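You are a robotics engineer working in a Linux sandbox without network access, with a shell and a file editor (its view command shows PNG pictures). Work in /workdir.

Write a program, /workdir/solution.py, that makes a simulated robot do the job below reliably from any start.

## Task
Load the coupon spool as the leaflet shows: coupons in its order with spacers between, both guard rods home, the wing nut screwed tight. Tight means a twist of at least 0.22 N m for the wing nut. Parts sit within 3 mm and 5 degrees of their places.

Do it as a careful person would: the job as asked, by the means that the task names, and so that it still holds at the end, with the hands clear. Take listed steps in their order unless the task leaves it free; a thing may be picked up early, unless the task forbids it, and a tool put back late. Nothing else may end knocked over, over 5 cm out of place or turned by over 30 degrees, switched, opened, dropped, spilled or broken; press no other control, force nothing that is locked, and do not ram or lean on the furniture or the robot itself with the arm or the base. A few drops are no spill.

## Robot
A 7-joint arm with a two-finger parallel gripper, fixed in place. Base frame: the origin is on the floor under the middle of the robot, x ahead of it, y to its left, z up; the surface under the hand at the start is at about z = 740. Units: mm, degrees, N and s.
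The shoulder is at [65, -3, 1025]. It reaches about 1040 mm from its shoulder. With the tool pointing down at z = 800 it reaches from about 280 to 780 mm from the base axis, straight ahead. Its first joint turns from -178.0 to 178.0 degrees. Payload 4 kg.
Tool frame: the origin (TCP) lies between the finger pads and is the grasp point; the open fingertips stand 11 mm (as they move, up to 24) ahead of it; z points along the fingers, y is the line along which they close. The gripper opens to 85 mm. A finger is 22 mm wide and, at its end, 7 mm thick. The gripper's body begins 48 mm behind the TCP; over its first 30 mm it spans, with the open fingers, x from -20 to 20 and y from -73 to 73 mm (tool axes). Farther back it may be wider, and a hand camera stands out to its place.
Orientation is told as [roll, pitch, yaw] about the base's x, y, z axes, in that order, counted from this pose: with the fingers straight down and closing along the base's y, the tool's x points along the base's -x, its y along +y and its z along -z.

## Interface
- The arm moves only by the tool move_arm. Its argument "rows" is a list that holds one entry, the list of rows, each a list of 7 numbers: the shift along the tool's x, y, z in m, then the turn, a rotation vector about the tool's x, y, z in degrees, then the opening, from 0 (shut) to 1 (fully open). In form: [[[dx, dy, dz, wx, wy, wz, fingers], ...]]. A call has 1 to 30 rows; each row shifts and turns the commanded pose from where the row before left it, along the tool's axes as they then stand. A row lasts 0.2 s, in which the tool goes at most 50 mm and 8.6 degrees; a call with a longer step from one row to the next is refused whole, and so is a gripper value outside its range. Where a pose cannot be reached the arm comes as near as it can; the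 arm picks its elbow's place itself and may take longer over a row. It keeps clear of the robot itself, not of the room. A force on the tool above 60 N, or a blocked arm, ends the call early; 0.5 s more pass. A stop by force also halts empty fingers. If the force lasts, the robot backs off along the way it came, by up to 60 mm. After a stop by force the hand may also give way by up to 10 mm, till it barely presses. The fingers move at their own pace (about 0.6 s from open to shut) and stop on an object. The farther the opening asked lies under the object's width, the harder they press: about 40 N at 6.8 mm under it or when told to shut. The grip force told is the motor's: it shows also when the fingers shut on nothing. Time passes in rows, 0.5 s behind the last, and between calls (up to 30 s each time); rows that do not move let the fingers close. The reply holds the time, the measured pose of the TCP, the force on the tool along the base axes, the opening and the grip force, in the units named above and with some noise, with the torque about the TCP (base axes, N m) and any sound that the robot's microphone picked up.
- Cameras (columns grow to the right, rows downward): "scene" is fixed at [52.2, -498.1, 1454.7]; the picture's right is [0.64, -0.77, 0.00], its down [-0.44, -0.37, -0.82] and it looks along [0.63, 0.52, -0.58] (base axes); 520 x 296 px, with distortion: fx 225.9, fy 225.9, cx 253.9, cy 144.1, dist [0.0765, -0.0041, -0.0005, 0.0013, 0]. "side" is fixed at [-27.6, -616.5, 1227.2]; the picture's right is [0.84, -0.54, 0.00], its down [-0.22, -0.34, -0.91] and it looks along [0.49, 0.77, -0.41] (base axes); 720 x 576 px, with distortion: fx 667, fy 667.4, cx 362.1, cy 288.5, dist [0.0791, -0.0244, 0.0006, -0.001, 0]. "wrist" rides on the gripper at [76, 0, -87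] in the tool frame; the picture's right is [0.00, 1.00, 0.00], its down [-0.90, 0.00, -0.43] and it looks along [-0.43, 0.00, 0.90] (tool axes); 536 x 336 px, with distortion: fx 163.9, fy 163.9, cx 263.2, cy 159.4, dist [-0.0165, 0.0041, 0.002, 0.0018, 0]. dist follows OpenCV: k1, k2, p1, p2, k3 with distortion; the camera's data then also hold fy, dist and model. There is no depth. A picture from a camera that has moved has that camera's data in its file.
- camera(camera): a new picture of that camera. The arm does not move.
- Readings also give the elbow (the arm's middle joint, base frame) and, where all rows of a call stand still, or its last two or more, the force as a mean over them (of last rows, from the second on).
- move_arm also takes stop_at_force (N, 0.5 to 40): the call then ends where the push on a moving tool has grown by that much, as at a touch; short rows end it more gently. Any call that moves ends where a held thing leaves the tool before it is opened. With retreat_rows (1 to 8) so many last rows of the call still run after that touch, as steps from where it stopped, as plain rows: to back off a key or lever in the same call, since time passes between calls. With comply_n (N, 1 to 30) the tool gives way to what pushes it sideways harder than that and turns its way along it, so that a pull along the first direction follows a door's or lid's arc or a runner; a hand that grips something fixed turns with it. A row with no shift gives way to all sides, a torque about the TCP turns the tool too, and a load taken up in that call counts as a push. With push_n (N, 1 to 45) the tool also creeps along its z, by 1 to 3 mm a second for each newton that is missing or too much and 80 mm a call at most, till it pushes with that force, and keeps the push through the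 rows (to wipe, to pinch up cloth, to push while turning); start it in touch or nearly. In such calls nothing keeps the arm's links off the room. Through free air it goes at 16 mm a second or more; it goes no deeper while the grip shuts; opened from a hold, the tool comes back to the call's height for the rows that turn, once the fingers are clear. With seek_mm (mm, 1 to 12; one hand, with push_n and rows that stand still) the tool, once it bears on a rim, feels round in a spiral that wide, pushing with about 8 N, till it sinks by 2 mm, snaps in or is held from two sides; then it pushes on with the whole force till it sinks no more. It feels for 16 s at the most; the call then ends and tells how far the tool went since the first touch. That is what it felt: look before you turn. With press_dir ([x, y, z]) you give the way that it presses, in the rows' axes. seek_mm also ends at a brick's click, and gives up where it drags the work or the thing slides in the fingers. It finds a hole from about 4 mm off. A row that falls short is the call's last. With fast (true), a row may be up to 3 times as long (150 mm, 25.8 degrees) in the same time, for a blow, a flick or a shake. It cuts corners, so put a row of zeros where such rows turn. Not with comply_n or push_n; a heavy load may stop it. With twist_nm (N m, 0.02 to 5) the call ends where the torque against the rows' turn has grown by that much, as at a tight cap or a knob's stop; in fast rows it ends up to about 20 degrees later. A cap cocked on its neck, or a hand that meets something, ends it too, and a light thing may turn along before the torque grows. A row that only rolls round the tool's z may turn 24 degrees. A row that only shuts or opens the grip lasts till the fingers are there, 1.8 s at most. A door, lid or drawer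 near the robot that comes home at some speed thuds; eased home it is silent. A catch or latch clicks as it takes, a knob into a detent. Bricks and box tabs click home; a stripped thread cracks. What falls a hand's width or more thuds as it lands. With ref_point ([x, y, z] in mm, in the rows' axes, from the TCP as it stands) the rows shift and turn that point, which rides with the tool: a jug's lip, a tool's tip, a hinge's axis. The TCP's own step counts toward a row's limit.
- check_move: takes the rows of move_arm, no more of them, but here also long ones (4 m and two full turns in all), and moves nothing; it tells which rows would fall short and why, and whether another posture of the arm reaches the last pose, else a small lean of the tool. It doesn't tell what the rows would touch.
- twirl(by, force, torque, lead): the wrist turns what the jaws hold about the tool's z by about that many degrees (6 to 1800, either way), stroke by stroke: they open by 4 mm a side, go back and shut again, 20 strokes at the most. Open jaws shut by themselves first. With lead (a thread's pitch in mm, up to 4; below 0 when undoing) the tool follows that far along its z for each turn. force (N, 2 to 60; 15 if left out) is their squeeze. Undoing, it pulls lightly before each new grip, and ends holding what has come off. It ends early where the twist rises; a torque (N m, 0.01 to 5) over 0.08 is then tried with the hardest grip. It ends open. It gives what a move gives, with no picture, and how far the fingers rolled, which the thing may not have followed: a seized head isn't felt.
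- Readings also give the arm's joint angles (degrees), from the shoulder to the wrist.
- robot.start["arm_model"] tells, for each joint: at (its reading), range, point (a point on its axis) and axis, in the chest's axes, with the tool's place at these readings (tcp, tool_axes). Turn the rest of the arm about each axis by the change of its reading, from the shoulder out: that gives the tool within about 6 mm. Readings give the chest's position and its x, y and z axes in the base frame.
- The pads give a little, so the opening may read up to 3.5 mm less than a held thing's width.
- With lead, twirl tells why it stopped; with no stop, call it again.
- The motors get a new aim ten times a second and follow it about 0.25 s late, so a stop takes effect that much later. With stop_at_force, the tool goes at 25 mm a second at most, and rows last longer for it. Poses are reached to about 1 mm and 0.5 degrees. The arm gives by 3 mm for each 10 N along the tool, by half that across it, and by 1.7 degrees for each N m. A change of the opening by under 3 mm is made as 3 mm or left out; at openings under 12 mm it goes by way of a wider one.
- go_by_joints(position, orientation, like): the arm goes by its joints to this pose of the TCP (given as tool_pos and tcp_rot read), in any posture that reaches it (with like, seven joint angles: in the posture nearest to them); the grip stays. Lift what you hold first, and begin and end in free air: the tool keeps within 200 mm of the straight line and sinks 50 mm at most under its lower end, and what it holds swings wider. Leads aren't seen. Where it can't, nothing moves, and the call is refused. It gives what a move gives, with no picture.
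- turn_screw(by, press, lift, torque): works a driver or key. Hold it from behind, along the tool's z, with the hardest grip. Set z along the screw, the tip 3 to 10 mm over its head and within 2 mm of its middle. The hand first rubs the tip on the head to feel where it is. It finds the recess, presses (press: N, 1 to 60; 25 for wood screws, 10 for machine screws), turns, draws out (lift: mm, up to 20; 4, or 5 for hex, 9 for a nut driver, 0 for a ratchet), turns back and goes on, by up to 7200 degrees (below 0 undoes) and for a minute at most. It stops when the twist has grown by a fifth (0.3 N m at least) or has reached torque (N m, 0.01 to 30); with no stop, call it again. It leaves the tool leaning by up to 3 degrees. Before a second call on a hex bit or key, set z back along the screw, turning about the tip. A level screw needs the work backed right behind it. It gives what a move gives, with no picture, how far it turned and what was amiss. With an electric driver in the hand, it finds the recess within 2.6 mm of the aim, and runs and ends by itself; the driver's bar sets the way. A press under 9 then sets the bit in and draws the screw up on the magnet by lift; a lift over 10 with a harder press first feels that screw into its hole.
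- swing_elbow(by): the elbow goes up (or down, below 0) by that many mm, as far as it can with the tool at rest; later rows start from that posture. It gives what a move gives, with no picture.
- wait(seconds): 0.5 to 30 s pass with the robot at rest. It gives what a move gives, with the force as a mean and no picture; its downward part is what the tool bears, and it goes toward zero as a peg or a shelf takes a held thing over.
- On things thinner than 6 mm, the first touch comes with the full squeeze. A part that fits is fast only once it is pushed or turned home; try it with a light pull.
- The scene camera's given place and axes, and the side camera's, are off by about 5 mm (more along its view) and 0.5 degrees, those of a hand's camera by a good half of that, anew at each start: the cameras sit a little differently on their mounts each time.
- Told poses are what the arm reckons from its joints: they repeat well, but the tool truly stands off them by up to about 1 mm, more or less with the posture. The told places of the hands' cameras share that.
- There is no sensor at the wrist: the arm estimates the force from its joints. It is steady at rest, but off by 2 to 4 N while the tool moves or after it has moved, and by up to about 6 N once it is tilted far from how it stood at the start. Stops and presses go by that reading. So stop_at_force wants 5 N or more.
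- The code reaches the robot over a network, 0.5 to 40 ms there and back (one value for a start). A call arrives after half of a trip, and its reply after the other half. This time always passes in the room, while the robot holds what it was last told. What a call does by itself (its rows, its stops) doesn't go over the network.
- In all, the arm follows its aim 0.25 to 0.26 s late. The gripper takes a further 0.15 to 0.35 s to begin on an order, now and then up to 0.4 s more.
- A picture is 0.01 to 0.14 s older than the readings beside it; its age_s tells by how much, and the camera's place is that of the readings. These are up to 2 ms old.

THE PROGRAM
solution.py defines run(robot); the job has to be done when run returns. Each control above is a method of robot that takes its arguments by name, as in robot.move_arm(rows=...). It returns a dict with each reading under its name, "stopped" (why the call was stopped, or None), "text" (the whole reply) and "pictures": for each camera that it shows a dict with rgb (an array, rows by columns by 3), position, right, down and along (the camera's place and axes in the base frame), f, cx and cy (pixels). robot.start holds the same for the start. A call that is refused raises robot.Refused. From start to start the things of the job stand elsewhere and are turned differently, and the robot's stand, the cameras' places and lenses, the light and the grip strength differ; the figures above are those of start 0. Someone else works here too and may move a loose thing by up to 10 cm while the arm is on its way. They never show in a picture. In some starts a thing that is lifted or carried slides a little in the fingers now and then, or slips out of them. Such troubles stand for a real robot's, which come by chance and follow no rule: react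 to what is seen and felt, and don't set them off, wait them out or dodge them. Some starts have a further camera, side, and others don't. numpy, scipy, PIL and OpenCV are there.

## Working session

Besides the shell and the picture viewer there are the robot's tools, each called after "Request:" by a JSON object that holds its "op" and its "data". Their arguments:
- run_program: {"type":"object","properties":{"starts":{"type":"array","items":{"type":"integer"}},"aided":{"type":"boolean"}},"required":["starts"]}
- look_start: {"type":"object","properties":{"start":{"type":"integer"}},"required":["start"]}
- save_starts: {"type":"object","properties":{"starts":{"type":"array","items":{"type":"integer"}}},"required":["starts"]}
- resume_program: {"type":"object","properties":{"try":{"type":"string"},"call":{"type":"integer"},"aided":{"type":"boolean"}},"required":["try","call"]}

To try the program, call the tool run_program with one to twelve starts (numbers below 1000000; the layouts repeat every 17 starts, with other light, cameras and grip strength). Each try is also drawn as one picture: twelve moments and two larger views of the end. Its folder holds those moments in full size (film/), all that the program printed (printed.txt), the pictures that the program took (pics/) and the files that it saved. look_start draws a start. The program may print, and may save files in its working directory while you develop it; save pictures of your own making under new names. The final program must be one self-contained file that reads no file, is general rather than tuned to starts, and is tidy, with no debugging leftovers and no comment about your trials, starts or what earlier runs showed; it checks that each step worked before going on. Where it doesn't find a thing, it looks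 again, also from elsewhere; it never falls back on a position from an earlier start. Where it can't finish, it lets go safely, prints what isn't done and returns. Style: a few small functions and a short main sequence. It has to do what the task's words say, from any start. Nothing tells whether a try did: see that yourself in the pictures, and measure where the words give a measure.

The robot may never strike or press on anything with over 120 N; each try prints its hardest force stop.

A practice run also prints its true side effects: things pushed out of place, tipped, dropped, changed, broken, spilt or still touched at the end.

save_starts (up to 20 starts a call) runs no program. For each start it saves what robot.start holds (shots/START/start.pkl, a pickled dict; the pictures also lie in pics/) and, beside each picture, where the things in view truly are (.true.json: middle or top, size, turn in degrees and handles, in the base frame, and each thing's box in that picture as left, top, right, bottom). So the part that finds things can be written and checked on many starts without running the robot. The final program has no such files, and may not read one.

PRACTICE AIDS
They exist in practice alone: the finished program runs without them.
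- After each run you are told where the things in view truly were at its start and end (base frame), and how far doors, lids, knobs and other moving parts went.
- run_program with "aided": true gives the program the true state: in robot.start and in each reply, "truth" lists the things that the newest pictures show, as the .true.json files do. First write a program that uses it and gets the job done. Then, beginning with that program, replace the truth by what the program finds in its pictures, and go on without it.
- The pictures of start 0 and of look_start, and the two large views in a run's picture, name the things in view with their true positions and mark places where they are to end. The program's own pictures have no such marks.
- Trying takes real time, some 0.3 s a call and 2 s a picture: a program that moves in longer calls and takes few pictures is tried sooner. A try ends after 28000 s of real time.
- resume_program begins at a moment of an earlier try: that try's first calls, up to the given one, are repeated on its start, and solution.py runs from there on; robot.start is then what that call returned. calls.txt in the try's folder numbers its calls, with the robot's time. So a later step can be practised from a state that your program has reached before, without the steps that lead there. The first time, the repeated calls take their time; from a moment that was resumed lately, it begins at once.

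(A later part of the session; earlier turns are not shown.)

```bash
cd /workdir && wc -l src/*.py dev/*.py && cat dev/build.sh && cat src/a_geom.py src/b_view.py
```

```text
  233 src/a_geom.py
  167 src/b_view.py
  134 src/c_arm.py
  106 src/d_map.py
  195 src/e_plan.py
  365 src/f_steps.py
   47 dev/base0.py
   12 dev/data.py
   42 dev/fit_nut.py
   76 dev/hook_log.py
   14 dev/hook_truth.py
    2 dev/load.py
   12 dev/main1.py
   18 dev/main2.py
   13 dev/main3.py
    6 dev/main4.py
   10 dev/main_resume.py
   12 dev/mk_layouts.py
   20 dev/mont.py
   11 dev/pics.py
    8 dev/show.py
   10 dev/show2.py
   25 dev/stat.py
   12 dev/sub.py
   33 dev/test_base.py
   32 dev/test_confirm.py
   26 dev/test_find.py
   31 dev/test_fit.py
   34 dev/test_plan.py
   14 dev/test_plan2.py
   22 dev/test_rod.py
   16 dev/tw.py
   20 dev/util.py
   21 dev/v0.py
   84 dev/v1.py
 1883 total
#!/bin/bash
# build.sh [dev files...]
cd /workdir; cat src/*.py > solution.py
for f in "$@"; do echo >> solution.py; cat dev/$f.py >> solution.py; done
python3 -m py_compile solution.py && wc -l solution.py
"""Loads the coupon spool as its leaflet shows, guided by the wrist camera.

Every part has a simple solid model. Parts are found in a top-down map of the
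bench and then measured by fitting the model's edges to close pictures, on the
bench as well as in the hand. Units: mm, degrees, N. Poses are 4 x 4 matrices.
"""
from collections import namedtuple
from dataclasses import dataclass
from functools import lru_cache
from itertools import product

import cv2
import numpy as np
from numpy.linalg import inv, norm
from scipy.spatial import ConvexHull
from scipy.spatial.transform import Rotation

# The coupons with their colours, from the bottom up as the leaflet shows them.
LEAFLET_ORDER = {"copper": "orange", "scaled": "black", "brass": "yellow", "coated": "green", "aluminium": "white"}
STEPS = [name for coupon in LEAFLET_ORDER for name in (coupon, "spacer")] + ["bar", "rod", "rod", "nut"]

FIXTURES = ["base", "board", "holder", "leaflet"]

BENCH = 740.0
PLATE, COLLAR, POST = 16.0, 30.5, 155.0     # heights on the spool base
ROD_HOLE, SHAFT = 60.0, 130.0               # from the post to a guard rod; the length under its head
PEG, HOLDER_SLOT = 22.0, (30.0, 0, 134.0)   # where coupons and rods are kept
SHOULDER = np.array([60.0, 0.0, 1025.0])
UPPER_ARM, FOREARM, WRIST = 420.8, 314.4, 310.0     # from the shoulder to elbow, wrist joint and TCP
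REACH = (262.0, 715.0)                      # usable span from shoulder to wrist
MAX_SPIN = 160.0                            # hand's heading against the arm's
CLEAR = POST + 30                           # over the bench, where hand and load pass everything
LIFT = 45.0                                 # straight up, till a part is free of its peg or holder
NUT_START = 143.0                           # where the nut rests on the thread
BAR_LEAD = 3.5                              # by how much the nut drags the top bar round as it tightens
TIGHT = 0.45                                # N m; the task's 0.22, and a margin for the rough reading
RIGHTING = 60.0                             # the hand's lean as it stands a lying part up
UP = np.array([0.0, 0.0, 1.0])


class Trouble(Exception):
    """A step went wrong, but may be tried again."""


# ---------------------------------------------------------------- geometry

def pose(at=(0, 0, 0), turn=(0, 0, 0)):
    """The pose with this origin and rotation vector."""
    result = np.eye(4)
    result[:3, :3] = Rotation.from_rotvec(turn, degrees=True).as_matrix()
    result[:3, 3] = at
    return result


def numbers(frame):
    """Origin and rotation vector of a pose, as six numbers."""
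    return np.r_[frame[:3, 3], Rotation.from_matrix(frame[:3, :3]).as_rotvec(degrees=True)]


def placed(frame, points):
    return np.asarray(points) @ frame[:3, :3].T + frame[:3, 3]


def around(span, step):
    return np.arange(-span, span + step / 2, step)


def raised(frame, height):
    return pose(height * UP) @ frame


def nudged(frame, change):
    """The pose shifted along, and turned in place about, the room's axes by six numbers."""
    return pose(frame[:3, 3] + change[:3], change[3:]) @ pose(-frame[:3, 3]) @ frame


def bearing(vector):
    return np.degrees(np.arctan2(vector[1], vector[0]))


def wrap(angle, period=360):
    return (angle + period / 2) % period - period / 2


def hand_pose(at, heading, lean=0.0):
    """Fingers down, camera towards heading; a lean swings the fingers that way."""
    return pose(at, heading * UP) @ pose(turn=(0, -lean, 0)) @ pose(turn=(180, 0, 0))


def heading_of(tool):
    return bearing(tool[:3, 1]) + 90


class Solid:
    """A convex body whose edges are sampled in short pieces."""

    def __init__(self, corners, piece=2.0, hollow=False):
        hull, self.hollow = ConvexHull(corners), hollow
        self.faces = hull.equations
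        self.planes = np.unique(hull.equations.round(5), axis=0)
        pieces = []
        for i, k in product(range(len(hull.simplices)), range(3)):
            j = hull.neighbors[i, k]
            bend = self.faces[i, :3] @ self.faces[j, :3]
            if j > i and bend < 0.9999:
                a, b = hull.points[np.delete(hull.simplices[i], k)]
                n = int(np.ceil(norm(b - a) / piece))
                pieces += [(a + (b - a) * (m + 0.5) / n, (b - a) / n, (i, j), bend < 0.8) for m in range(n)]
        self.points, self.steps, self.sides, self.sharp = map(np.array, zip(*pieces))

    def edges(self, eye):
        """Middles and lengthwise steps of the edges that face eye, and which of them are mere creases."""
        front = (self.faces @ np.r_[eye, 1] > 0)[self.sides]
        shown = (front[:, 0] != front[:, 1]) | (front[:, 0] & self.sharp)
        return self.points[shown], self.steps[shown], front[shown].all(1) != self.hollow

    def hides(self, points, eye, margin):
        """Which of the points lie behind this body, grown by margin."""
        a = points @ self.planes[:, :3].T + self.planes[:, 3] - margin
        b = self.planes @ np.r_[eye, 1] - margin
        cut = a / np.where(np.abs(a - b) < 1e-9, 1e-9, a - b)
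        return np.where(a > b, cut, 0).max(1).clip(0) < np.where(a <= b, cut, 1).min(1).clip(None, 1)

    def gap(self, points):
        """A lower bound of the distance to the nearest of the points."""
        return (points @ self.planes[:, :3].T + self.planes[:, 3]).max(1).min()


def block(xs, ys, zs, piece=2.0):
    return Solid(list(product(xs, ys, zs)), piece)


def cylinder(radius, low, high, x=0.0, **options):
    angles = np.radians(np.arange(0, 360, 10))
    return Solid([(x + radius * np.cos(a), radius * np.sin(a), z) for a in angles for z in (low, high)], **options)


def hole(radius, face, x=0.0):
    """A hole's rim in the face at this height: a plug that barely stands out."""
    return cylinder(radius, face - 2, face + 0.02, x, hollow=True)


def fingertips(width):
    """How far the fingertips stand ahead of the TCP at this opening."""
    return 57.15 * np.sqrt(1 - (width / 114.3 - 0.1) ** 2) - 32.9


@lru_cache(maxsize=None)
def hand_solids(width):
    """Fingers and palm, then gripper body, wrist and the two camera housings."""
    tip, half, solids = fingertips(width), width / 2, []
    for side in (-1, 1):
        def level(x, inner, outer, z):
            return list(product((-x, x), (side * inner, side * outer), (z,)))
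        solids += [Solid(level(11, half, half + 7, tip) + level(11, half, half + 7, tip - 38), 5),
                   Solid(level(8, half + 6, half + 11, tip - 11) + level(14, half + 6, half + 24, tip - 40), 5),
                   Solid(level(20, half + 1, half + 31, tip - 37) + level(20, 8, 73, -90), 8)]
    return solids + [block((-20, 20), (-40, 40), (-80, -48), 8), cylinder(40, -145, -78, piece=30),
                     cylinder(49, -360, -145, piece=40), block((-60, 102), (-20, 20), (-122, -72), 8),
                     block((0, 90), (-48, 48), (-175, -138), 12)]


@dataclass(eq=False)
class Kind:
    """A kind of thing in its own axes; z runs along its hole or shaft."""
    solids: list
    colour: str
    size: tuple             # its outline from above: length and width, or a diameter
    holds: tuple = ()       # each: width, height of the pads, depth of the fingertips, ways to close
    thick: float = 0.0      # what it adds to the stack
    round: bool = False
    lying: tuple = ()       # if it can lie on its side: on what radius, and the height of its middle


ANY_WAY, ACROSS, ALONG = range(0, 360, 15), (90, 270), (0, 180)
WING = [(7, 1), (11, 2.5), (22, 12.3), (21.3, 22), (14.5, 22.6), (7, 9)]
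KINDS = {
    name: Kind([cylinder(24.75, 0, 5), hole(5.8, 5)], colour, (48,), [(48, 2.5, 8, ANY_WAY)], 5, True)
    for name, colour in LEAFLET_ORDER.items()
} | {
    "spacer": Kind([cylinder(11.8, 0, 14), hole(5.7, 14)], "white", (23,), [(23, 7, 5.5, ANY_WAY)], 14, True, (11.5, 7)),
    "bar": Kind([block((-75.5, 75.5), (-16, 16), (0, 10)), hole(5.7, 10), hole(4.7, 10, ROD_HOLE),
                 hole(4.7, 10, -ROD_HOLE)], "red", (152, 32), [(32, 5, 3.5, ACROSS)], 10),
    "rod": Kind([cylinder(7.9, 0, 16), cylinder(3.9, -SHAFT, 0.5, piece=4)], "black", (17,),
                [(16, 9, 7, ANY_WAY)], 0, True, (8, 8)),
    "nut": Kind([cylinder(8.7, 0, 11.7), hole(4.5, 11.7)]
                + [Solid([(s * x, y, z) for x, z in WING for y in (-2.1, 2.1)]) for s in (-1, 1)], "yellow", (20,),
                [(18, 6, 3, ACROSS), (44, 17.5, 8, ALONG)], 0, False, (9, 9)),
    "base": Kind([block((-80, 80), (-42, 42), (PLATE - 0.3, PLATE), 3), cylinder(11.5, 15, COLLAR),
                  cylinder(4.8, 29, 132, piece=4), cylinder(3.9, 131, POST - 1.5),
                  hole(5.7, PLATE, ROD_HOLE), hole(5.7, PLATE, -ROD_HOLE)], "any", (160, 84)),
    "holder": Kind([block((-55, 55), (-28, 28), (0, 40), 3)], "any", (114, 60)),
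    "board": Kind([block((-120, 120), (-80, 80), (0, 8), 4)], "any", (240, 160)),
    "leaflet": Kind([Solid([(x, y, z) for x in (-210, 210) for y, z in ((-8, 0), (186, 0), (119, 265))], 4)],
                    "bulky", (420, 20)),
}


@dataclass(eq=False)
class Thing:
    name: str
    pose: np.ndarray

    @property
    def kind(self):
        return KINDS[self.name]

    @property
    def at(self):
        return self.pose[:3, 3]

    @property
    def upright(self):
        return self.pose[2, 2] > 0.7


def points_of(solids, frame):
    return placed(frame, np.vstack([s.points for s in solids]))


def gap_between(solids, frame, thing):
    """The clearance between a thing and these solids, which stand at frame."""
    between = inv(thing.pose) @ frame
    mine, its = points_of(solids, between), points_of(thing.kind.solids, inv(between))[::3]
    return min([s.gap(mine) for s in thing.kind.solids] + [s.gap(its) for s in solids])


def floor_under(point, things):
    """The height of the bench, or of the board or base where the point lies over one."""
    plates = [t for t in things if t.name in ("board", "base")
              if (np.abs(placed(inv(t.pose), point)[:2]) < np.divide(t.kind.size, 2)).all()]
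    return BENCH + max([t.kind.solids[0].points[:, 2].max() for t in plates], default=0)


# ---------------------------------------------------------------- measuring in pictures

CAMERA_ON_TOOL = pose((76.3, 0, -87.3)) @ pose(turn=(0, -25.48, 0)) @ pose(turn=(0, 0, 90))
MOUNT_DOUBT = np.array([3, 3, 3, 0.3, 0.3, 0.3])
ON_BENCH = np.array([8, 8, 0.01, 0.01, 0.01, 8])     # doubts about a pose, as six numbers


class View:
    """A wrist picture. mount, shared by all views, corrects the camera's told pose."""

    def __init__(self, picture, width, mount, held=None):
        self.rgb = picture["rgb"].astype(np.float32)
        self.width, self.mount = int(round(width)), mount
        self.told = pose(picture["position"])
        self.told[:3, :3] = Rotation.from_matrix(
            np.column_stack([picture[k] for k in ("right", "down", "along")])).as_matrix()
        self.tool = self.told @ inv(CAMERA_ON_TOOL)
        self.load = [Thing(held.name, self.tool @ held.pose)] if held else []
        self.focal = np.array([picture["f"], picture.get("fy", picture["f"])])
        self.centre = np.array([picture["cx"], picture["cy"]])
        self.distortion = picture.get("dist", np.zeros(5))
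        light = cv2.GaussianBlur((self.rgb / 255) ** 2, (0, 0), 0.6)      # edges are true in linear light
        gain = 16 / np.sqrt(cv2.GaussianBlur(light.mean(2), (0, 0), 4)[..., None] + 0.01)
        self.slopes = [cv2.Sobel(light, cv2.CV_32F, *order) * gain for order in ((1, 0), (0, 1))]

    @property
    def camera(self):
        return self.told @ pose(self.mount[:3], self.mount[3:])

    def pixels(self, points, camera=None):
        seen = placed(inv(self.camera if camera is None else camera), points)
        x, y = np.moveaxis((seen[..., :2] / seen[..., 2:].clip(1)).clip(-3, 3), -1, 0)
        k1, k2, p1, p2, k3 = self.distortion
        r2 = x * x + y * y
        radial = 1 + r2 * (k1 + r2 * (k2 + r2 * k3))
        return self.centre + self.focal * np.stack([x * radial + 2 * p1 * x * y + p2 * (r2 + 2 * x * x),
                                                    y * radial + 2 * p2 * x * y + p1 * (r2 + 2 * y * y)], -1)

    def outline(self, thing, others):
        """The thing's visible edge points (own axes), their normals and weights (pixels of outline)."""
        eye = self.camera[:3, 3]
        own_eye = placed(inv(thing.pose), eye)
        points, steps, crease = map(np.concatenate, zip(*(s.edges(own_eye) for s in thing.kind.solids)))
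        world = placed(thing.pose, points)
        pixels = self.pixels(world)
        shown = (pixels > 4).all(1) & (pixels < np.array(self.rgb.shape[1::-1]) - 5).all(1)
        screens = [(thing.kind.solids, thing.pose, -0.1), (hand_solids(self.width)[:7], self.tool, 1.0)]
        screens += [(o.kind.solids, o.pose, 0.5) for o in others + self.load
                    if o is not thing and norm((o.at - thing.at)[:2]) < 220]
        for solids, frame, margin in screens:
            for solid in solids:
                shown[shown] = ~solid.hides(placed(inv(frame), world[shown]), placed(inv(frame), eye), margin)
        along = self.pixels(placed(thing.pose, points + steps))[shown] - pixels[shown]
        length = norm(along, axis=1) + 1e-9
        faint = np.where(crease[shown], 0.05 if thing.kind.colour == "black" else 0.4, 1)
        return points[shown], along[:, ::-1] * [-1, 1] / length[:, None], length * faint

    def contrast(self, pixels, normals):
        """The change of colour per pixel across the edges; one row for each normal."""
        dx, dy = (cv2.remap(s, pixels.astype(np.float32), None, cv2.INTER_CUBIC) for s in self.slopes)
        return norm(dx * normals[:, None, :1] + dy * normals[:, None, 1:], axis=2)

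    def nearest_edges(self, pixels, normals, span):
        """How far along each normal the picture's edge lies, and how clear it is (0 to 1)."""
        shifts = np.arange(-span - 0.5, span + 0.6, 0.5)
        profile = self.contrast(pixels[:, None] + shifts[:, None] * normals[:, None], normals)
        inner = profile[:, 1:-1]
        peak = (inner >= profile[:, :-2]) & (inner > profile[:, 2:])
        best = np.argmax(peak * np.sqrt(inner) * np.exp(-1.4 * (shifts[1:-1] / span) ** 2), 1)
        rows = np.arange(len(best))
        a, b, c = (profile[rows, best + k] for k in range(3))
        shift = shifts[best + 1] + 0.25 * ((a - c) / np.minimum(a - 2 * b + c, -1e-6)).clip(-1, 1)
        return shift, peak[rows, best] * ((b - 3) / 12).clip(0, 1)


def edge_equations(thing, view, others, span):
    """Weighted equations that move the thing (6 unknowns) and the camera (6) onto the edges."""
    points, normals, length = view.outline(thing, others)
    if len(points) < 5:
        return np.zeros((0, 12)), np.zeros(0)
    world, camera = placed(thing.pose, points), view.camera
    pixels = view.pixels(world)
    shift, clear = view.nearest_edges(pixels, normals, span)
    nudges = 0.05 * np.eye(6)
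    moved = ([view.pixels(placed(nudged(thing.pose, d), points), camera) for d in nudges]
             + [view.pixels(world, camera @ pose(d[:3], d[3:])) for d in nudges])
    slopes = ((np.array(moved) - pixels) * normals).sum(2).T / 0.05
    weight = np.sqrt(clear * length / (1 + (3 * shift / span) ** 2))
    return slopes * weight[:, None], shift * weight


def fit(things, views, others, doubt=ON_BENCH, spans=(4, 3, 2, 1.5, 1.5), calibrate=False):
    """Moves the things, and with calibrate the camera's mount, till their edges match."""
    gone, mount = np.zeros((len(things), 6)), views[0].mount
    stiff = np.r_[np.tile(1 / doubt, len(things)), 1 / MOUNT_DOUBT if calibrate else np.full(6, 1e4)]
    for span in spans:
        left, right = [np.diag(stiff)], [-stiff * np.r_[gone.ravel(), mount * calibrate]]
        for (i, thing), view in product(enumerate(things), views):
            slopes, shift = edge_equations(thing, view, others, span)
            rows = np.zeros((len(shift), len(stiff)))
            rows[:, 6 * i:6 * i + 6], rows[:, -6:] = slopes[:, :6], slopes[:, 6:]
            left.append(rows)
            right.append(shift)
        step = np.linalg.lstsq(np.vstack(left), np.concatenate(right), rcond=None)[0].reshape(-1, 6)
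        for thing, change in zip(things, step):
            thing.pose = nudged(thing.pose, change)
        gone += step[:-1]
        mount += step[-1] * calibrate


def quality(thing, views, others):
    """The share of the thing's visible edges that the pictures bear out."""
    found = total = 0.0
    for view in views:
        points, normals, length = view.outline(thing, others)
        if len(points) >= 5:
            shift, clear = view.nearest_edges(view.pixels(placed(thing.pose, points)), normals, 1.5)
            found += (length * np.sqrt(clear) * (np.abs(shift) < 0.8)).sum()
            total += length.sum()
    return found / max(total, 25)


def search(thing, views, others, heading=0.0, **ranges):
    """Moves the thing to the best of a grid of shifts (x, y, z) and turns (rx, ry, rz), x towards heading.

    Returns how much the pictures speak for it there.
    """
    grid = np.array(list(product(*(ranges.get(k, [0.0]) for k in ("x", "y", "z", "rx", "ry", "rz")))))
    grid = placed(pose(turn=heading * UP), grid.reshape(-1, 2, 3)).reshape(-1, 6)
    turns = Rotation.from_rotvec(grid[:, 3:], degrees=True).as_matrix()
    score = -1e-3 * norm(grid, axis=1)
    for view in views:
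        points, normals, length = view.outline(thing, others)
        if len(points) >= 5:
            moved = np.einsum("kij,nj->nki", turns, points @ thing.pose[:3, :3].T) + grid[:, :3] + thing.at
            score += length @ (np.sqrt(view.contrast(view.pixels(moved), normals).clip(2, 30)) - 2.8)
    thing.pose = nudged(thing.pose, grid[np.argmax(score)])
    return score.max()


def locate(thing, views, others, reach, guesses=(), swing=None):
    """Measures a resting thing within reach (and swing) of its pose, or of the best guess. Returns the quality."""
    others, trials = [t for t in others if t is not thing], [Thing(thing.name, g) for g in guesses or [thing.pose]]
    shifts = around(reach, reach / 5)
    turns = around(swing or reach, 2) if len(trials) == 1 or thing.name == "rod" else [0]
    best = max(trials, key=lambda t: search(t, views, others, x=shifts, y=shifts,
                                            rz=[0] if t.kind.round and t.upright else turns))
    search(best, views, others, x=around(1.2, 0.6), y=around(1.2, 0.6), rz=[0] if best.kind.round else around(1, 0.5))
    tilt = 0 if best.upright else 3
    fit([best], views, others, ON_BENCH + [0, 0, 0, tilt, tilt, 0], (2, 2, 1.5, 1.5))
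    thing.pose = best.pose
    return quality(best, views, others)


def resting_poses(thing, others):
    """The ways in which a thing may stand or lie about where it is."""
    kind = thing.kind
    floor = floor_under(thing.at, others) if kind.holds else BENCH
    if not kind.lying:
        floors = [floor] + [BENCH + PEG] * (thing.name in LEAFLET_ORDER)
        return [pose((*thing.at[:2], z), bearing(thing.pose[:3, 0]) * UP) for z in floors]
    radius, middle = kind.lying
    spot = np.r_[placed(thing.pose, middle * UP)[:2], floor]
    standing = [] if thing.name == "rod" else [0] if kind.round else range(0, 180, 15)
    return [pose(spot, turn * UP) for turn in standing] + [
        pose(spot + radius * UP, turn * UP) @ pose(turn=(90, 0, 0)) @ pose(-middle * UP) for turn in ANY_WAY]
```

```bash
cd /workdir && cat src/c_arm.py src/d_map.py
```

```text
# ---------------------------------------------------------------- moving the arm

def to_polar(tool):
    """A pose as the wrist's distance and bearing from the arm's axis, height, spin and tilt."""
    wrist, heading = placed(tool, -WRIST * UP) - SHOULDER, heading_of(tool)
    tilt = numbers(inv(hand_pose((0, 0, 0), heading)) @ tool)[3:]
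    return np.r_[norm(wrist[:2]), bearing(wrist), tool[2, 3], wrap(heading - bearing(wrist)), tilt]


def from_polar(out, azimuth, height, spin, *tilt):
    wrist = placed(pose(SHOULDER, azimuth * UP), (out, 0, 0))
    tool = hand_pose(wrist, azimuth + spin) @ pose(turn=tilt) @ pose(WRIST * UP)
    return raised(tool, height - tool[2, 3])


def in_reach(tool):
    """The pose, shifted towards or away from the arm's axis as far as the reach demands."""
    wrist = placed(tool, -WRIST * UP) - SHOULDER
    out = np.sqrt(max(np.clip(norm(wrist), *REACH) ** 2 - wrist[2] ** 2, 0))
    return pose(np.r_[wrist[:2] * (out / norm(wrist[:2]) - 1), 0]) @ tool


def wrist_joints(tool):
    """The last three joint angles at this pose, with the elbow over the line from shoulder to wrist."""
    wrist = placed(tool, -WRIST * UP) - SHOULDER
    span = norm(wrist)
    pitch = np.arccos(wrist[2] / span) + np.arccos((span ** 2 + FOREARM ** 2 - UPPER_ARM ** 2) / (2 * span * FOREARM))
    forearm = pose(turn=bearing(wrist) * UP) @ pose(turn=(0, np.degrees(pitch), 0))
    return Rotation.from_matrix((forearm.T @ tool @ pose(turn=180 * UP))[:3, :3]).as_euler("ZYZ", degrees=True)


def reachable(tool):
    if not np.allclose(in_reach(tool), tool) or abs(to_polar(tool)[3]) > MAX_SPIN:
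        return False
    swivel, bend, roll = wrist_joints(tool)
    return abs(swivel) < 130 and 14 < bend < 110 and abs(roll) < MAX_SPIN


def sampled(curve, step):
    """Poses along curve(0) to curve(1), close enough to be one row each; the last one twice."""
    marks = [curve(s) for s in np.linspace(0, 1, 9)]
    strides = np.array([numbers(inv(a) @ b) for a, b in zip(marks, marks[1:])])
    count = 8 * max(norm(strides[:, :3], axis=1).max() / step, norm(strides[:, 3:], axis=1).max() / 8)
    return [curve(s) for s in np.linspace(0, 1, int(count) + 2)[1:]] + [marks[-1]]


def line(start, end, step=35):
    change = numbers(inv(start) @ end)
    return sampled(lambda s: start @ pose(s * change[:3], s * change[3:]), step)


class Arm:
    """The robot, moved by poses. Rows add to the commanded pose, which aim keeps track of."""

    def __init__(self, robot):
        self.robot, self.reading = robot, robot.start
        self.aim, self.opening = self.tool, 85.0

    @property
    def tool(self):
        frame = pose(self.reading["tool_pos"])
        frame[:3, :3] = Rotation.from_euler("xyz", self.reading["tcp_rot"], degrees=True).as_matrix() * [-1, 1, -1]
        return frame

    @property
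    def width(self):
        return self.reading["width"]

    def rows(self, path):
        """The rows that lead from aim through the poses, in the robot's tenths, and where each ends."""
        rows, passed = [], [self.aim]
        for target in path:
            stride = numbers(inv(passed[-1]) @ target).round(1)
            rows.append(np.r_[stride[:3] / 1000, stride[3:], self.opening / 85].tolist())
            passed.append(passed[-1] @ pose(stride[:3], stride[3:]))
        return [rows], passed

    def follow(self, path, **options):
        """Goes through the poses. Returns why the arm was stopped, or None."""
        for first in range(0, len(path), 30):
            rows, passed = self.rows(path[first:first + 30])
            self.reading, self.aim = self.robot.move_arm(rows=rows, **options), passed[-1]
            stopped = self.reading["stopped"]
            if stopped:
                way = [p for a, b in zip(passed, passed[1:]) for p in line(a, b, 0.5)]
                nearest = min(way, key=lambda p: norm(numbers(inv(p) @ self.tool)))
                self.aim = nearest if "on the row's line" in stopped else self.tool
                if "left the tool" in stopped:
                    raise Trouble("the part slipped out of the fingers")
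                return stopped
        return None

    def move(self, path):
        """Goes through poses in free air, then draws aim towards the measured pose."""
        stopped = self.follow(path)
        if stopped:
            raise Trouble(f"the arm was stopped: {stopped}")
        off, play = numbers(inv(self.aim) @ self.tool), np.repeat([1.5, 0.5], 3)
        off -= 0.9 * off.clip(-play, play)
        self.aim = self.aim @ pose(off[:3], off[3:])
        if norm(off) > 6:
            raise Trouble("the arm fell short of its aim")

    def slide(self, target, step=35):
        self.move(line(self.aim, target, step))

    def feel(self, target, force=7):
        """Goes slowly towards target and stops at a touch. Returns how far short it ended."""
        self.follow(line(self.aim, target, 5), stop_at_force=force)
        return norm(self.tool[:3, 3] - target[:3, 3])

    def arc(self, start, end):
        """Poses from start to end round the arm's axis. The wrist is not wound up, nor spun while it leans far."""
        first, last, roll = to_polar(start), to_polar(end), self.reading["joint angles"][6]
        if abs(first[3]) > 150:
            first[3] = roll + wrap(first[3] - roll)
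        upright = [p * (np.arange(7) < 4) for p in (first, last) if abs(p[5]) > 30 and abs(last[3] - first[3]) > 20]
        marks = [first, *upright, last]
        return [p for a, b in zip(marks, marks[1:]) for p in sampled(lambda s: from_polar(*(a + s * (b - a))), 40)]

    def unwind(self):
        """Swings the elbow back over the line from shoulder to wrist; long ways let it drift aside."""
        turn, pitch, swivel, *_ = self.reading["joint angles"]
        if abs(swivel) > 18 and abs(pitch) > 12 and abs(turn - to_polar(self.tool)[1]) < 70:
            self.reading = self.robot.swing_elbow(by=100)

    def set_opening(self, opening):
        self.opening = float(np.clip(opening, 0, 85))
        self.follow([self.aim])

    def twist(self):
        """One reading of the torque about the upright."""
        return self.robot.wait(seconds=0.5)["wrist_torque"][2]

# ---------------------------------------------------------------- finding things on the bench

MAP_STEP = 2.5
MAP_CELLS = np.mgrid[-100:920:MAP_STEP, -480:900:MAP_STEP].transpose(1, 2, 0)
TO_TINTS = np.array([[0.4, 0.4, 0.4], [3, -3, 0], [1.5, 1.5, -3]], np.float32).T / 3     # light, red, yellow
PALETTE = [("bench", -0.02, 0, 0), ("grey", -0.05, 0.16, -0.04), ("white", 0.12, 0.16, -0.03),
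           ("black", -0.22, 0.16, -0.04), ("red", -0.12, 1.15, 0.55), ("orange", -0.04, 0.6, 0.7),
           ("yellow", -0.16, 0.22, 0.33), ("yellow", 0.06, 0.3, 0.68), ("green", -0.02, -0.4, 0.08)]


def top_view(views, height):
    """The median tints at this height, as seen from above, less the bench's own."""
    points, layers = np.dstack([MAP_CELLS, np.full(MAP_CELLS.shape[:2], height)]), []
    for view in views:
        tints, hand = np.log(view.rgb + 12) @ TO_TINTS, np.zeros(view.rgb.shape[:2], np.uint8)
        for body in ([placed(view.tool, s.points) for s in hand_solids(view.width)[:7]]
                     + [points_of(t.kind.solids, t.pose) for t in view.load]):
            cv2.fillConvexPoly(hand, cv2.convexHull(view.pixels(body).astype(np.int32)), 1)
        tints[cv2.dilate(hand, np.ones((9, 9))) > 0] = np.nan
        layer = cv2.remap(tints, view.pixels(points).astype(np.float32), None, cv2.INTER_LINEAR,
                          borderValue=[np.nan] * 3)
        rays = points - view.camera[:3, 3]
        layer[norm(rays[..., :2], axis=2) > -1.4 * rays[..., 2]] = np.nan
        layers.append(layer)
    layers = np.sort(layers, 0)
    count = np.isfinite(layers).sum(0, keepdims=True)
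    tints = sum(np.take_along_axis(layers, k, 0)[0] for k in ((count - 1).clip(0) // 2, count // 2)) / 2
    seen = tints[count[0, ..., 0] > 0]
    return tints - np.median(seen[seen[:, 1] < np.percentile(seen[:, 1], 30)], 0)


def colour_map(views):
    """A mask for each colour on the bench top, seen from above; "any" is all but the bare bench."""
    tints = top_view(views, BENCH + 15)
    unlike = [norm(tints - np.float32(tint), axis=2) for _, *tint in PALETTE]
    masks = {entry[0]: np.zeros(tints.shape[:2], bool) for entry in PALETTE}
    for (colour, *_), here in zip(PALETTE, unlike == np.min(unlike, 0)):
        masks[colour] |= here
    bare = cv2.erode(np.uint8(masks["bench"]), np.ones((5, 5)))
    outline = max(cv2.findContours(bare, cv2.RETR_EXTERNAL, cv2.CHAIN_APPROX_SIMPLE)[0], key=cv2.contourArea)
    top = (cv2.fillConvexPoly(bare * 0, cv2.convexHull(outline), 1) > 0) & np.isfinite(tints[..., 0])
    masks["any"] = ~masks["bench"]
    masks["bulky"] = grown(~grown(masks["bench"], 20), 20)
    return {colour: mask & top for colour, mask in masks.items()}


def grown(mask, margin):
    return cv2.dilate(np.uint8(mask), np.ones((int(2 * margin / MAP_STEP) + 1,) * 2)) > 0


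def footprints(things, margin):
    """The cells that the things cover."""
    mask = np.zeros(MAP_CELLS.shape[:2], np.uint8)
    for thing in things:
        corners = (points_of(thing.kind.solids, thing.pose)[:, :2] - MAP_CELLS[0, 0]) / MAP_STEP
        cv2.fillConvexPoly(mask, cv2.convexHull(corners[:, ::-1].round().astype(np.int32)), 1)
    return grown(mask, margin)


def likely_spots(inside, outside, size):
    """The three poses, with their merits, at which an outline of this size best parts the two masks."""
    offsets = around(MAP_STEP * (norm(size) // (2 * MAP_STEP) + 6), MAP_STEP)
    cells, half, merits = np.dstack(np.meshgrid(offsets, offsets, 0, indexing="ij")), np.divide(size, 2), []
    for angle in range(0, 180 if len(size) == 2 else 1, 5):
        spots = np.abs(placed(pose(turn=-angle * UP), cells)[..., :2])
        beyond = (spots - half).max(2) if len(size) == 2 else norm(spots, axis=2) - half
        merits.append(sum(cv2.filter2D(np.float32(mask), -1, band / band.sum(), borderType=cv2.BORDER_CONSTANT)
                          for mask, band in ((inside, np.abs(beyond + 5) < 4), (outside, np.abs(beyond - 7) < 4))) - 1)
    merit, angles = np.max(merits, 0), 5 * np.argmax(merits, 0)
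    for _ in range(3):
        cell = np.unravel_index(merit.argmax(), merit.shape)
        spot = pose((*MAP_CELLS[cell], BENCH), angles[cell] * UP)
        yield spot if spot[:3, 1] @ spot[:3, 3] > 0 else spot @ pose(turn=180 * UP), merit[cell]
        merit[norm(MAP_CELLS - MAP_CELLS[cell], axis=2) < 20] = -1


def nearest_views(views, thing):
    return sorted(views, key=lambda view: norm(view.camera[:3, 3] - thing.at))[:3]


def find_one(name, views, masks, found):
    """The likeliest thing of this name that is not among those found, or None."""
    for holder, side in product([t for t in found if t.name == "holder" and name == "rod"], (-1, 1)):
        rod = Thing(name, holder.pose @ pose(np.multiply(HOLDER_SLOT, (side, 1, 1))))
        if all(norm(t.at - rod.at) > 20 for t in found) and locate(rod, nearest_views(views, rod), found, 6) > 0.5:
            return rod
    kind, coupon, best, least = KINDS[name], name in LEAFLET_ORDER, None, 0.8
    inside = masks[kind.colour] & ~footprints([t for t in found if t.name != "board"], 8)
    outside = ~masks[kind.colour] if coupon else masks["bench"] | masks["grey"] & bool(kind.holds)
    for spot, merit in likely_spots(inside, outside, kind.size):
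        thing = Thing(name, spot)
        support = merit > 0.15 and locate(thing, nearest_views(views, thing), found, 9, resting_poses(thing, found))
        if merit + support > least:
            best, least = thing, merit + support
        if support > 0.65:
            break
    return best


def find_things(views, masks, names):
    """Black things are looked for last, when the others' shadows are accounted for."""
    found = []
    for name in sorted(names, key=lambda name: KINDS[name].colour == "black"):
        found += filter(None, [find_one(name, views, masks, found)])
    return found
```

```bash
cd /workdir && cat src/e_plan.py
```

```text
# ---------------------------------------------------------------- planning

Grip = namedtuple("Grip", "width middle depth way lean")


class Cell:
    """The arm, and what is known about the things around it."""

    def __init__(self, robot):
        self.arm, self.mount = Arm(robot), np.zeros(6)
        self.loose = []         # on the bench, the spool base among them
        self.fitted = {}        # on the spool, each with its pose on the base
        self.held = None        # in the hand, with its pose in the tool's axes
        self.grip = None        # how it is held
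        self.origin = None      # where it was picked up
        self.clutter = None     # map cells that hold what is no part of the job
        self.free = []          # spots of bare bench
        self.failed = []        # poses of the tool at which something went wrong

    @property
    def things(self):
        return self.loose + list(self.fitted)

    @property
    def base(self):
        return self.named("base")[0]

    def named(self, *names):
        return [t for t in self.things if t.name in names]

    def look(self):
        picture = self.arm.robot.camera(camera="wrist")["pictures"]["wrist"]
        return View(picture, self.arm.width, self.mount, self.held)


def clearance(tool, opening, things):
    """The least room between the hand at this pose and the things or the bench."""
    hand = hand_solids(int(opening))
    gaps = [gap_between(hand, tool, t) for t in things if norm((t.at - tool[:3, 3])[:2]) < 420]
    return min(gaps + [points_of(hand[2:3] + hand[5:], tool)[:, 2].min() - BENCH])


def crowding(tools, opening, things):
    """A cost for the hand coming close to things at these poses."""
    room = min(clearance(tool, opening, things) for tool in tools)
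    return 3 * max(0, 12 - room) if room > 1.5 else np.inf


def strain(cell, tool, rise):
    """A cost for how awkward the pose is for the arm, which must also reach rise above it."""
    _, _, _, spin, _, lean, _ = to_polar(tool)
    if lean < -42 or not reachable(tool) or not reachable(raised(tool, rise)):
        return np.inf
    failures = sum(norm((tool - failed)[:2, 3]) < 60 and norm(numbers(inv(failed) @ tool)[3:]) < 20
                   for failed in cell.failed)
    swivel = max(0, abs(wrist_joints(tool)[0]) - 70)
    return max(lean, -1.3 * lean) + lean ** 2 / 70 + abs(spin) / 20 + swivel / 2 + 20 * failures


def cheapest(options, rough, extra):
    """The least sum of two costs, and its option. extra is worked out only where it can matter."""
    least, best = np.inf, None
    for cost, option in sorted((rough(option), option) for option in options):
        if cost < least:
            cost += extra(option)
        if cost < least:
            least, best = cost, option
    return least, best


def seat(cell, name):
    """Where the next part of this name belongs on the base, and from how far above that it goes on."""
    if name == "rod":
        foot = np.array([ROD_HOLE * (-1) ** sum(t.name == "rod" for t in cell.fitted), 0, PLATE])
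        mouth = placed(cell.fitted[cell.named("bar")[0]], (foot[0], 0, KINDS["bar"].thick))
        return pose(mouth, np.degrees(np.cross(UP, mouth - foot) / norm(mouth - foot))), SHAFT
    level = NUT_START if name == "nut" else COLLAR + sum(t.kind.thick for t in cell.fitted)
    return pose(level * UP), POST - level


def place_pose(cell, load, turn, depth):
    """The tool's pose that has the load, turned about its axis, this deep on the post or in the bar."""
    place, entry = seat(cell, load.name)
    return cell.base.pose @ place @ pose((entry - depth) * UP, turn * UP) @ inv(load.pose)


def plan_place(cell, load, width):
    """The cost of the easiest way to put the load on, and the turn that it then has."""
    depth = SHAFT - 14 if load.name == "rod" else 11
    return cheapest(ALONG if load.name == "bar" else ANY_WAY,
                    lambda turn: strain(cell, place_pose(cell, load, turn, depth), depth + 25),
                    lambda turn: crowding([place_pose(cell, load, turn, depth)], width + 10,
                                          cell.named("base", "holder", "leaflet") + list(cell.fitted)[-3:]))


def righting_cost(load):
    """A cost for how far from upright the hand can stand the load; it settles by itself from there."""
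    cosine = (hand_pose((0, 0, 0), 0, RIGHTING) @ load.pose)[2, 2]
    tilt = np.degrees(np.arccos(min(abs(cosine) if load.name == "spacer" else cosine, 1)))
    return 2 * tilt if tilt < 36 and load.name != "rod" else np.inf


def plan_set_down(cell):
    """The tool's pose that stands the held part up on a free spot, or else lays it with its top outwards."""
    def tool_for(option):
        return pose((*option[:2], 0), option[2] * UP) @ leaning

    def rough(option):
        tool = tool_for(option)
        askew = wrap(bearing((tool @ load.pose)[:3, 2]) - bearing(tool[:3, 3] - SHOULDER))
        return strain(cell, tool, CLEAR) + (0 if stands else abs(askew) + abs(norm(option[:2]) - 480) / 5)

    def extra(option):
        tool = tool_for(option)
        room = min(gap_between(load.kind.solids, tool @ load.pose, t) for t in cell.things)
        return np.inf if room < 20 else (
            max(0, 70 - room) + crowding([tool, raised(tool, 60)], cell.grip.width + 12, cell.things))

    load, stands = cell.held, righting_cost(cell.held) < np.inf
    leaning = hand_pose((0, 0, 0), 0, RIGHTING if stands else cell.grip.lean)
    leaning = raised(leaning, BENCH + 2 - lowest_point(cell, leaning))
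    spots = sorted(cell.free, key=lambda spot: norm(spot - cell.base.at[:2]))[:60]
    _, best = cheapest([(*spot, heading) for spot in spots for heading in ANY_WAY], rough, extra)
    if not best:
        raise Trouble(f"there is no room to set the {load.name} down")
    return tool_for(best)


def closing_line(thing, grip):
    return (thing.pose @ pose(turn=grip.way * UP))[:3, 0]


def grip_pose(cell, thing, grip):
    """The tool's pose for this grip, with the fingertips clear of what the thing rests on."""
    middle, sin = placed(thing.pose, grip.middle * UP), np.sin(np.radians(grip.lean))
    depth = min(grip.depth, middle[2] - floor_under(middle, cell.loose) - 1.2)
    aside = 11 * sin * abs(sin)     # brings the thing towards the pads' lower corner
    ahead = (depth - (11 - abs(aside)) * abs(sin)) / np.sqrt(1 - sin ** 2)
    tool = hand_pose(middle, bearing(closing_line(thing, grip)) + 90, grip.lean)
    return tool @ pose((aside, 0, ahead - fingertips(grip.width)))


def plan_grip(cell, thing):
    """The easiest grip by which the thing can be both picked up and put on."""
    def rough(grip):
        slant = np.degrees(abs(closing_line(thing, grip)[2]))
        second_choice = grip.width != thing.kind.holds[0][0]
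        hides_shaft = thing.name == "rod" and thing.upright and not -8 <= grip.lean <= 16
        return np.inf if slant > 25 or hides_shaft else (
            strain(cell, grip_pose(cell, thing, grip), LIFT) + slant + 40 * second_choice)

    def extra(grip):
        tool, others = grip_pose(cell, thing, grip), [t for t in cell.things if t is not thing]
        load, top = Thing(thing.name, inv(tool) @ thing.pose), in_reach(raised(tool, CLEAR))
        way_out = line(raised(tool, LIFT), top, 60)[:-1]
        if not reachable(top) or min(gap_between(thing.kind.solids, p @ load.pose, t)
                                     for p in way_out for t in others) < 5:
            return np.inf
        cost = crowding([tool, raised(tool, LIFT)] + way_out, grip.width + 16, others) + norm((top - tool)[:2, 3]) / 3
        if cost == np.inf:
            return cost
        direct = thing.upright or thing.name == "rod"
        onward = plan_place(cell, load, grip.width)[0] if direct else righting_cost(load)
        return cost + (onward if thing.upright else min(onward, 300))

    _, grip = cheapest([Grip(*hold, way, lean) for *hold, ways in thing.kind.holds for way in ways
                        for lean in range(-40, 57, 8)], rough, extra)
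    if not grip:
        raise Trouble(f"there is no way to grip the {thing.name}")
    return grip


def lowest_point(cell, tool):
    """How low the hand and its load hang at this pose."""
    points = [points_of(hand_solids(int(cell.arm.opening)), tool)]
    points += [points_of(cell.held.kind.solids, tool @ cell.held.pose)] if cell.held else []
    return np.vstack(points)[:, 2].min()


def overhead(cell, tool, extra=0):
    """The pose above this one at which hand and load pass over post and rods."""
    return in_reach(raised(tool, max(0, BENCH + CLEAR + extra - lowest_point(cell, tool))))


def travel(cell, target):
    """Goes up, across and down to target, higher where the leaflet is in the way."""
    arm = cell.arm
    arc = [arm.aim] + arm.arc(overhead(cell, arm.aim), overhead(cell, target))
    for extra in (0, 50, 100):
        across = [overhead(cell, tool, extra) for tool in arc]
        if all(clearance(tool, arm.opening, cell.named("leaflet")) > 15 for tool in across[1:-2]):
            break
    marks = [arm.aim] + across + [target]
    arm.move([tool for a, b in zip(marks, marks[1:]) for tool in line(a, b, 45)[:-1]] + [target])
```

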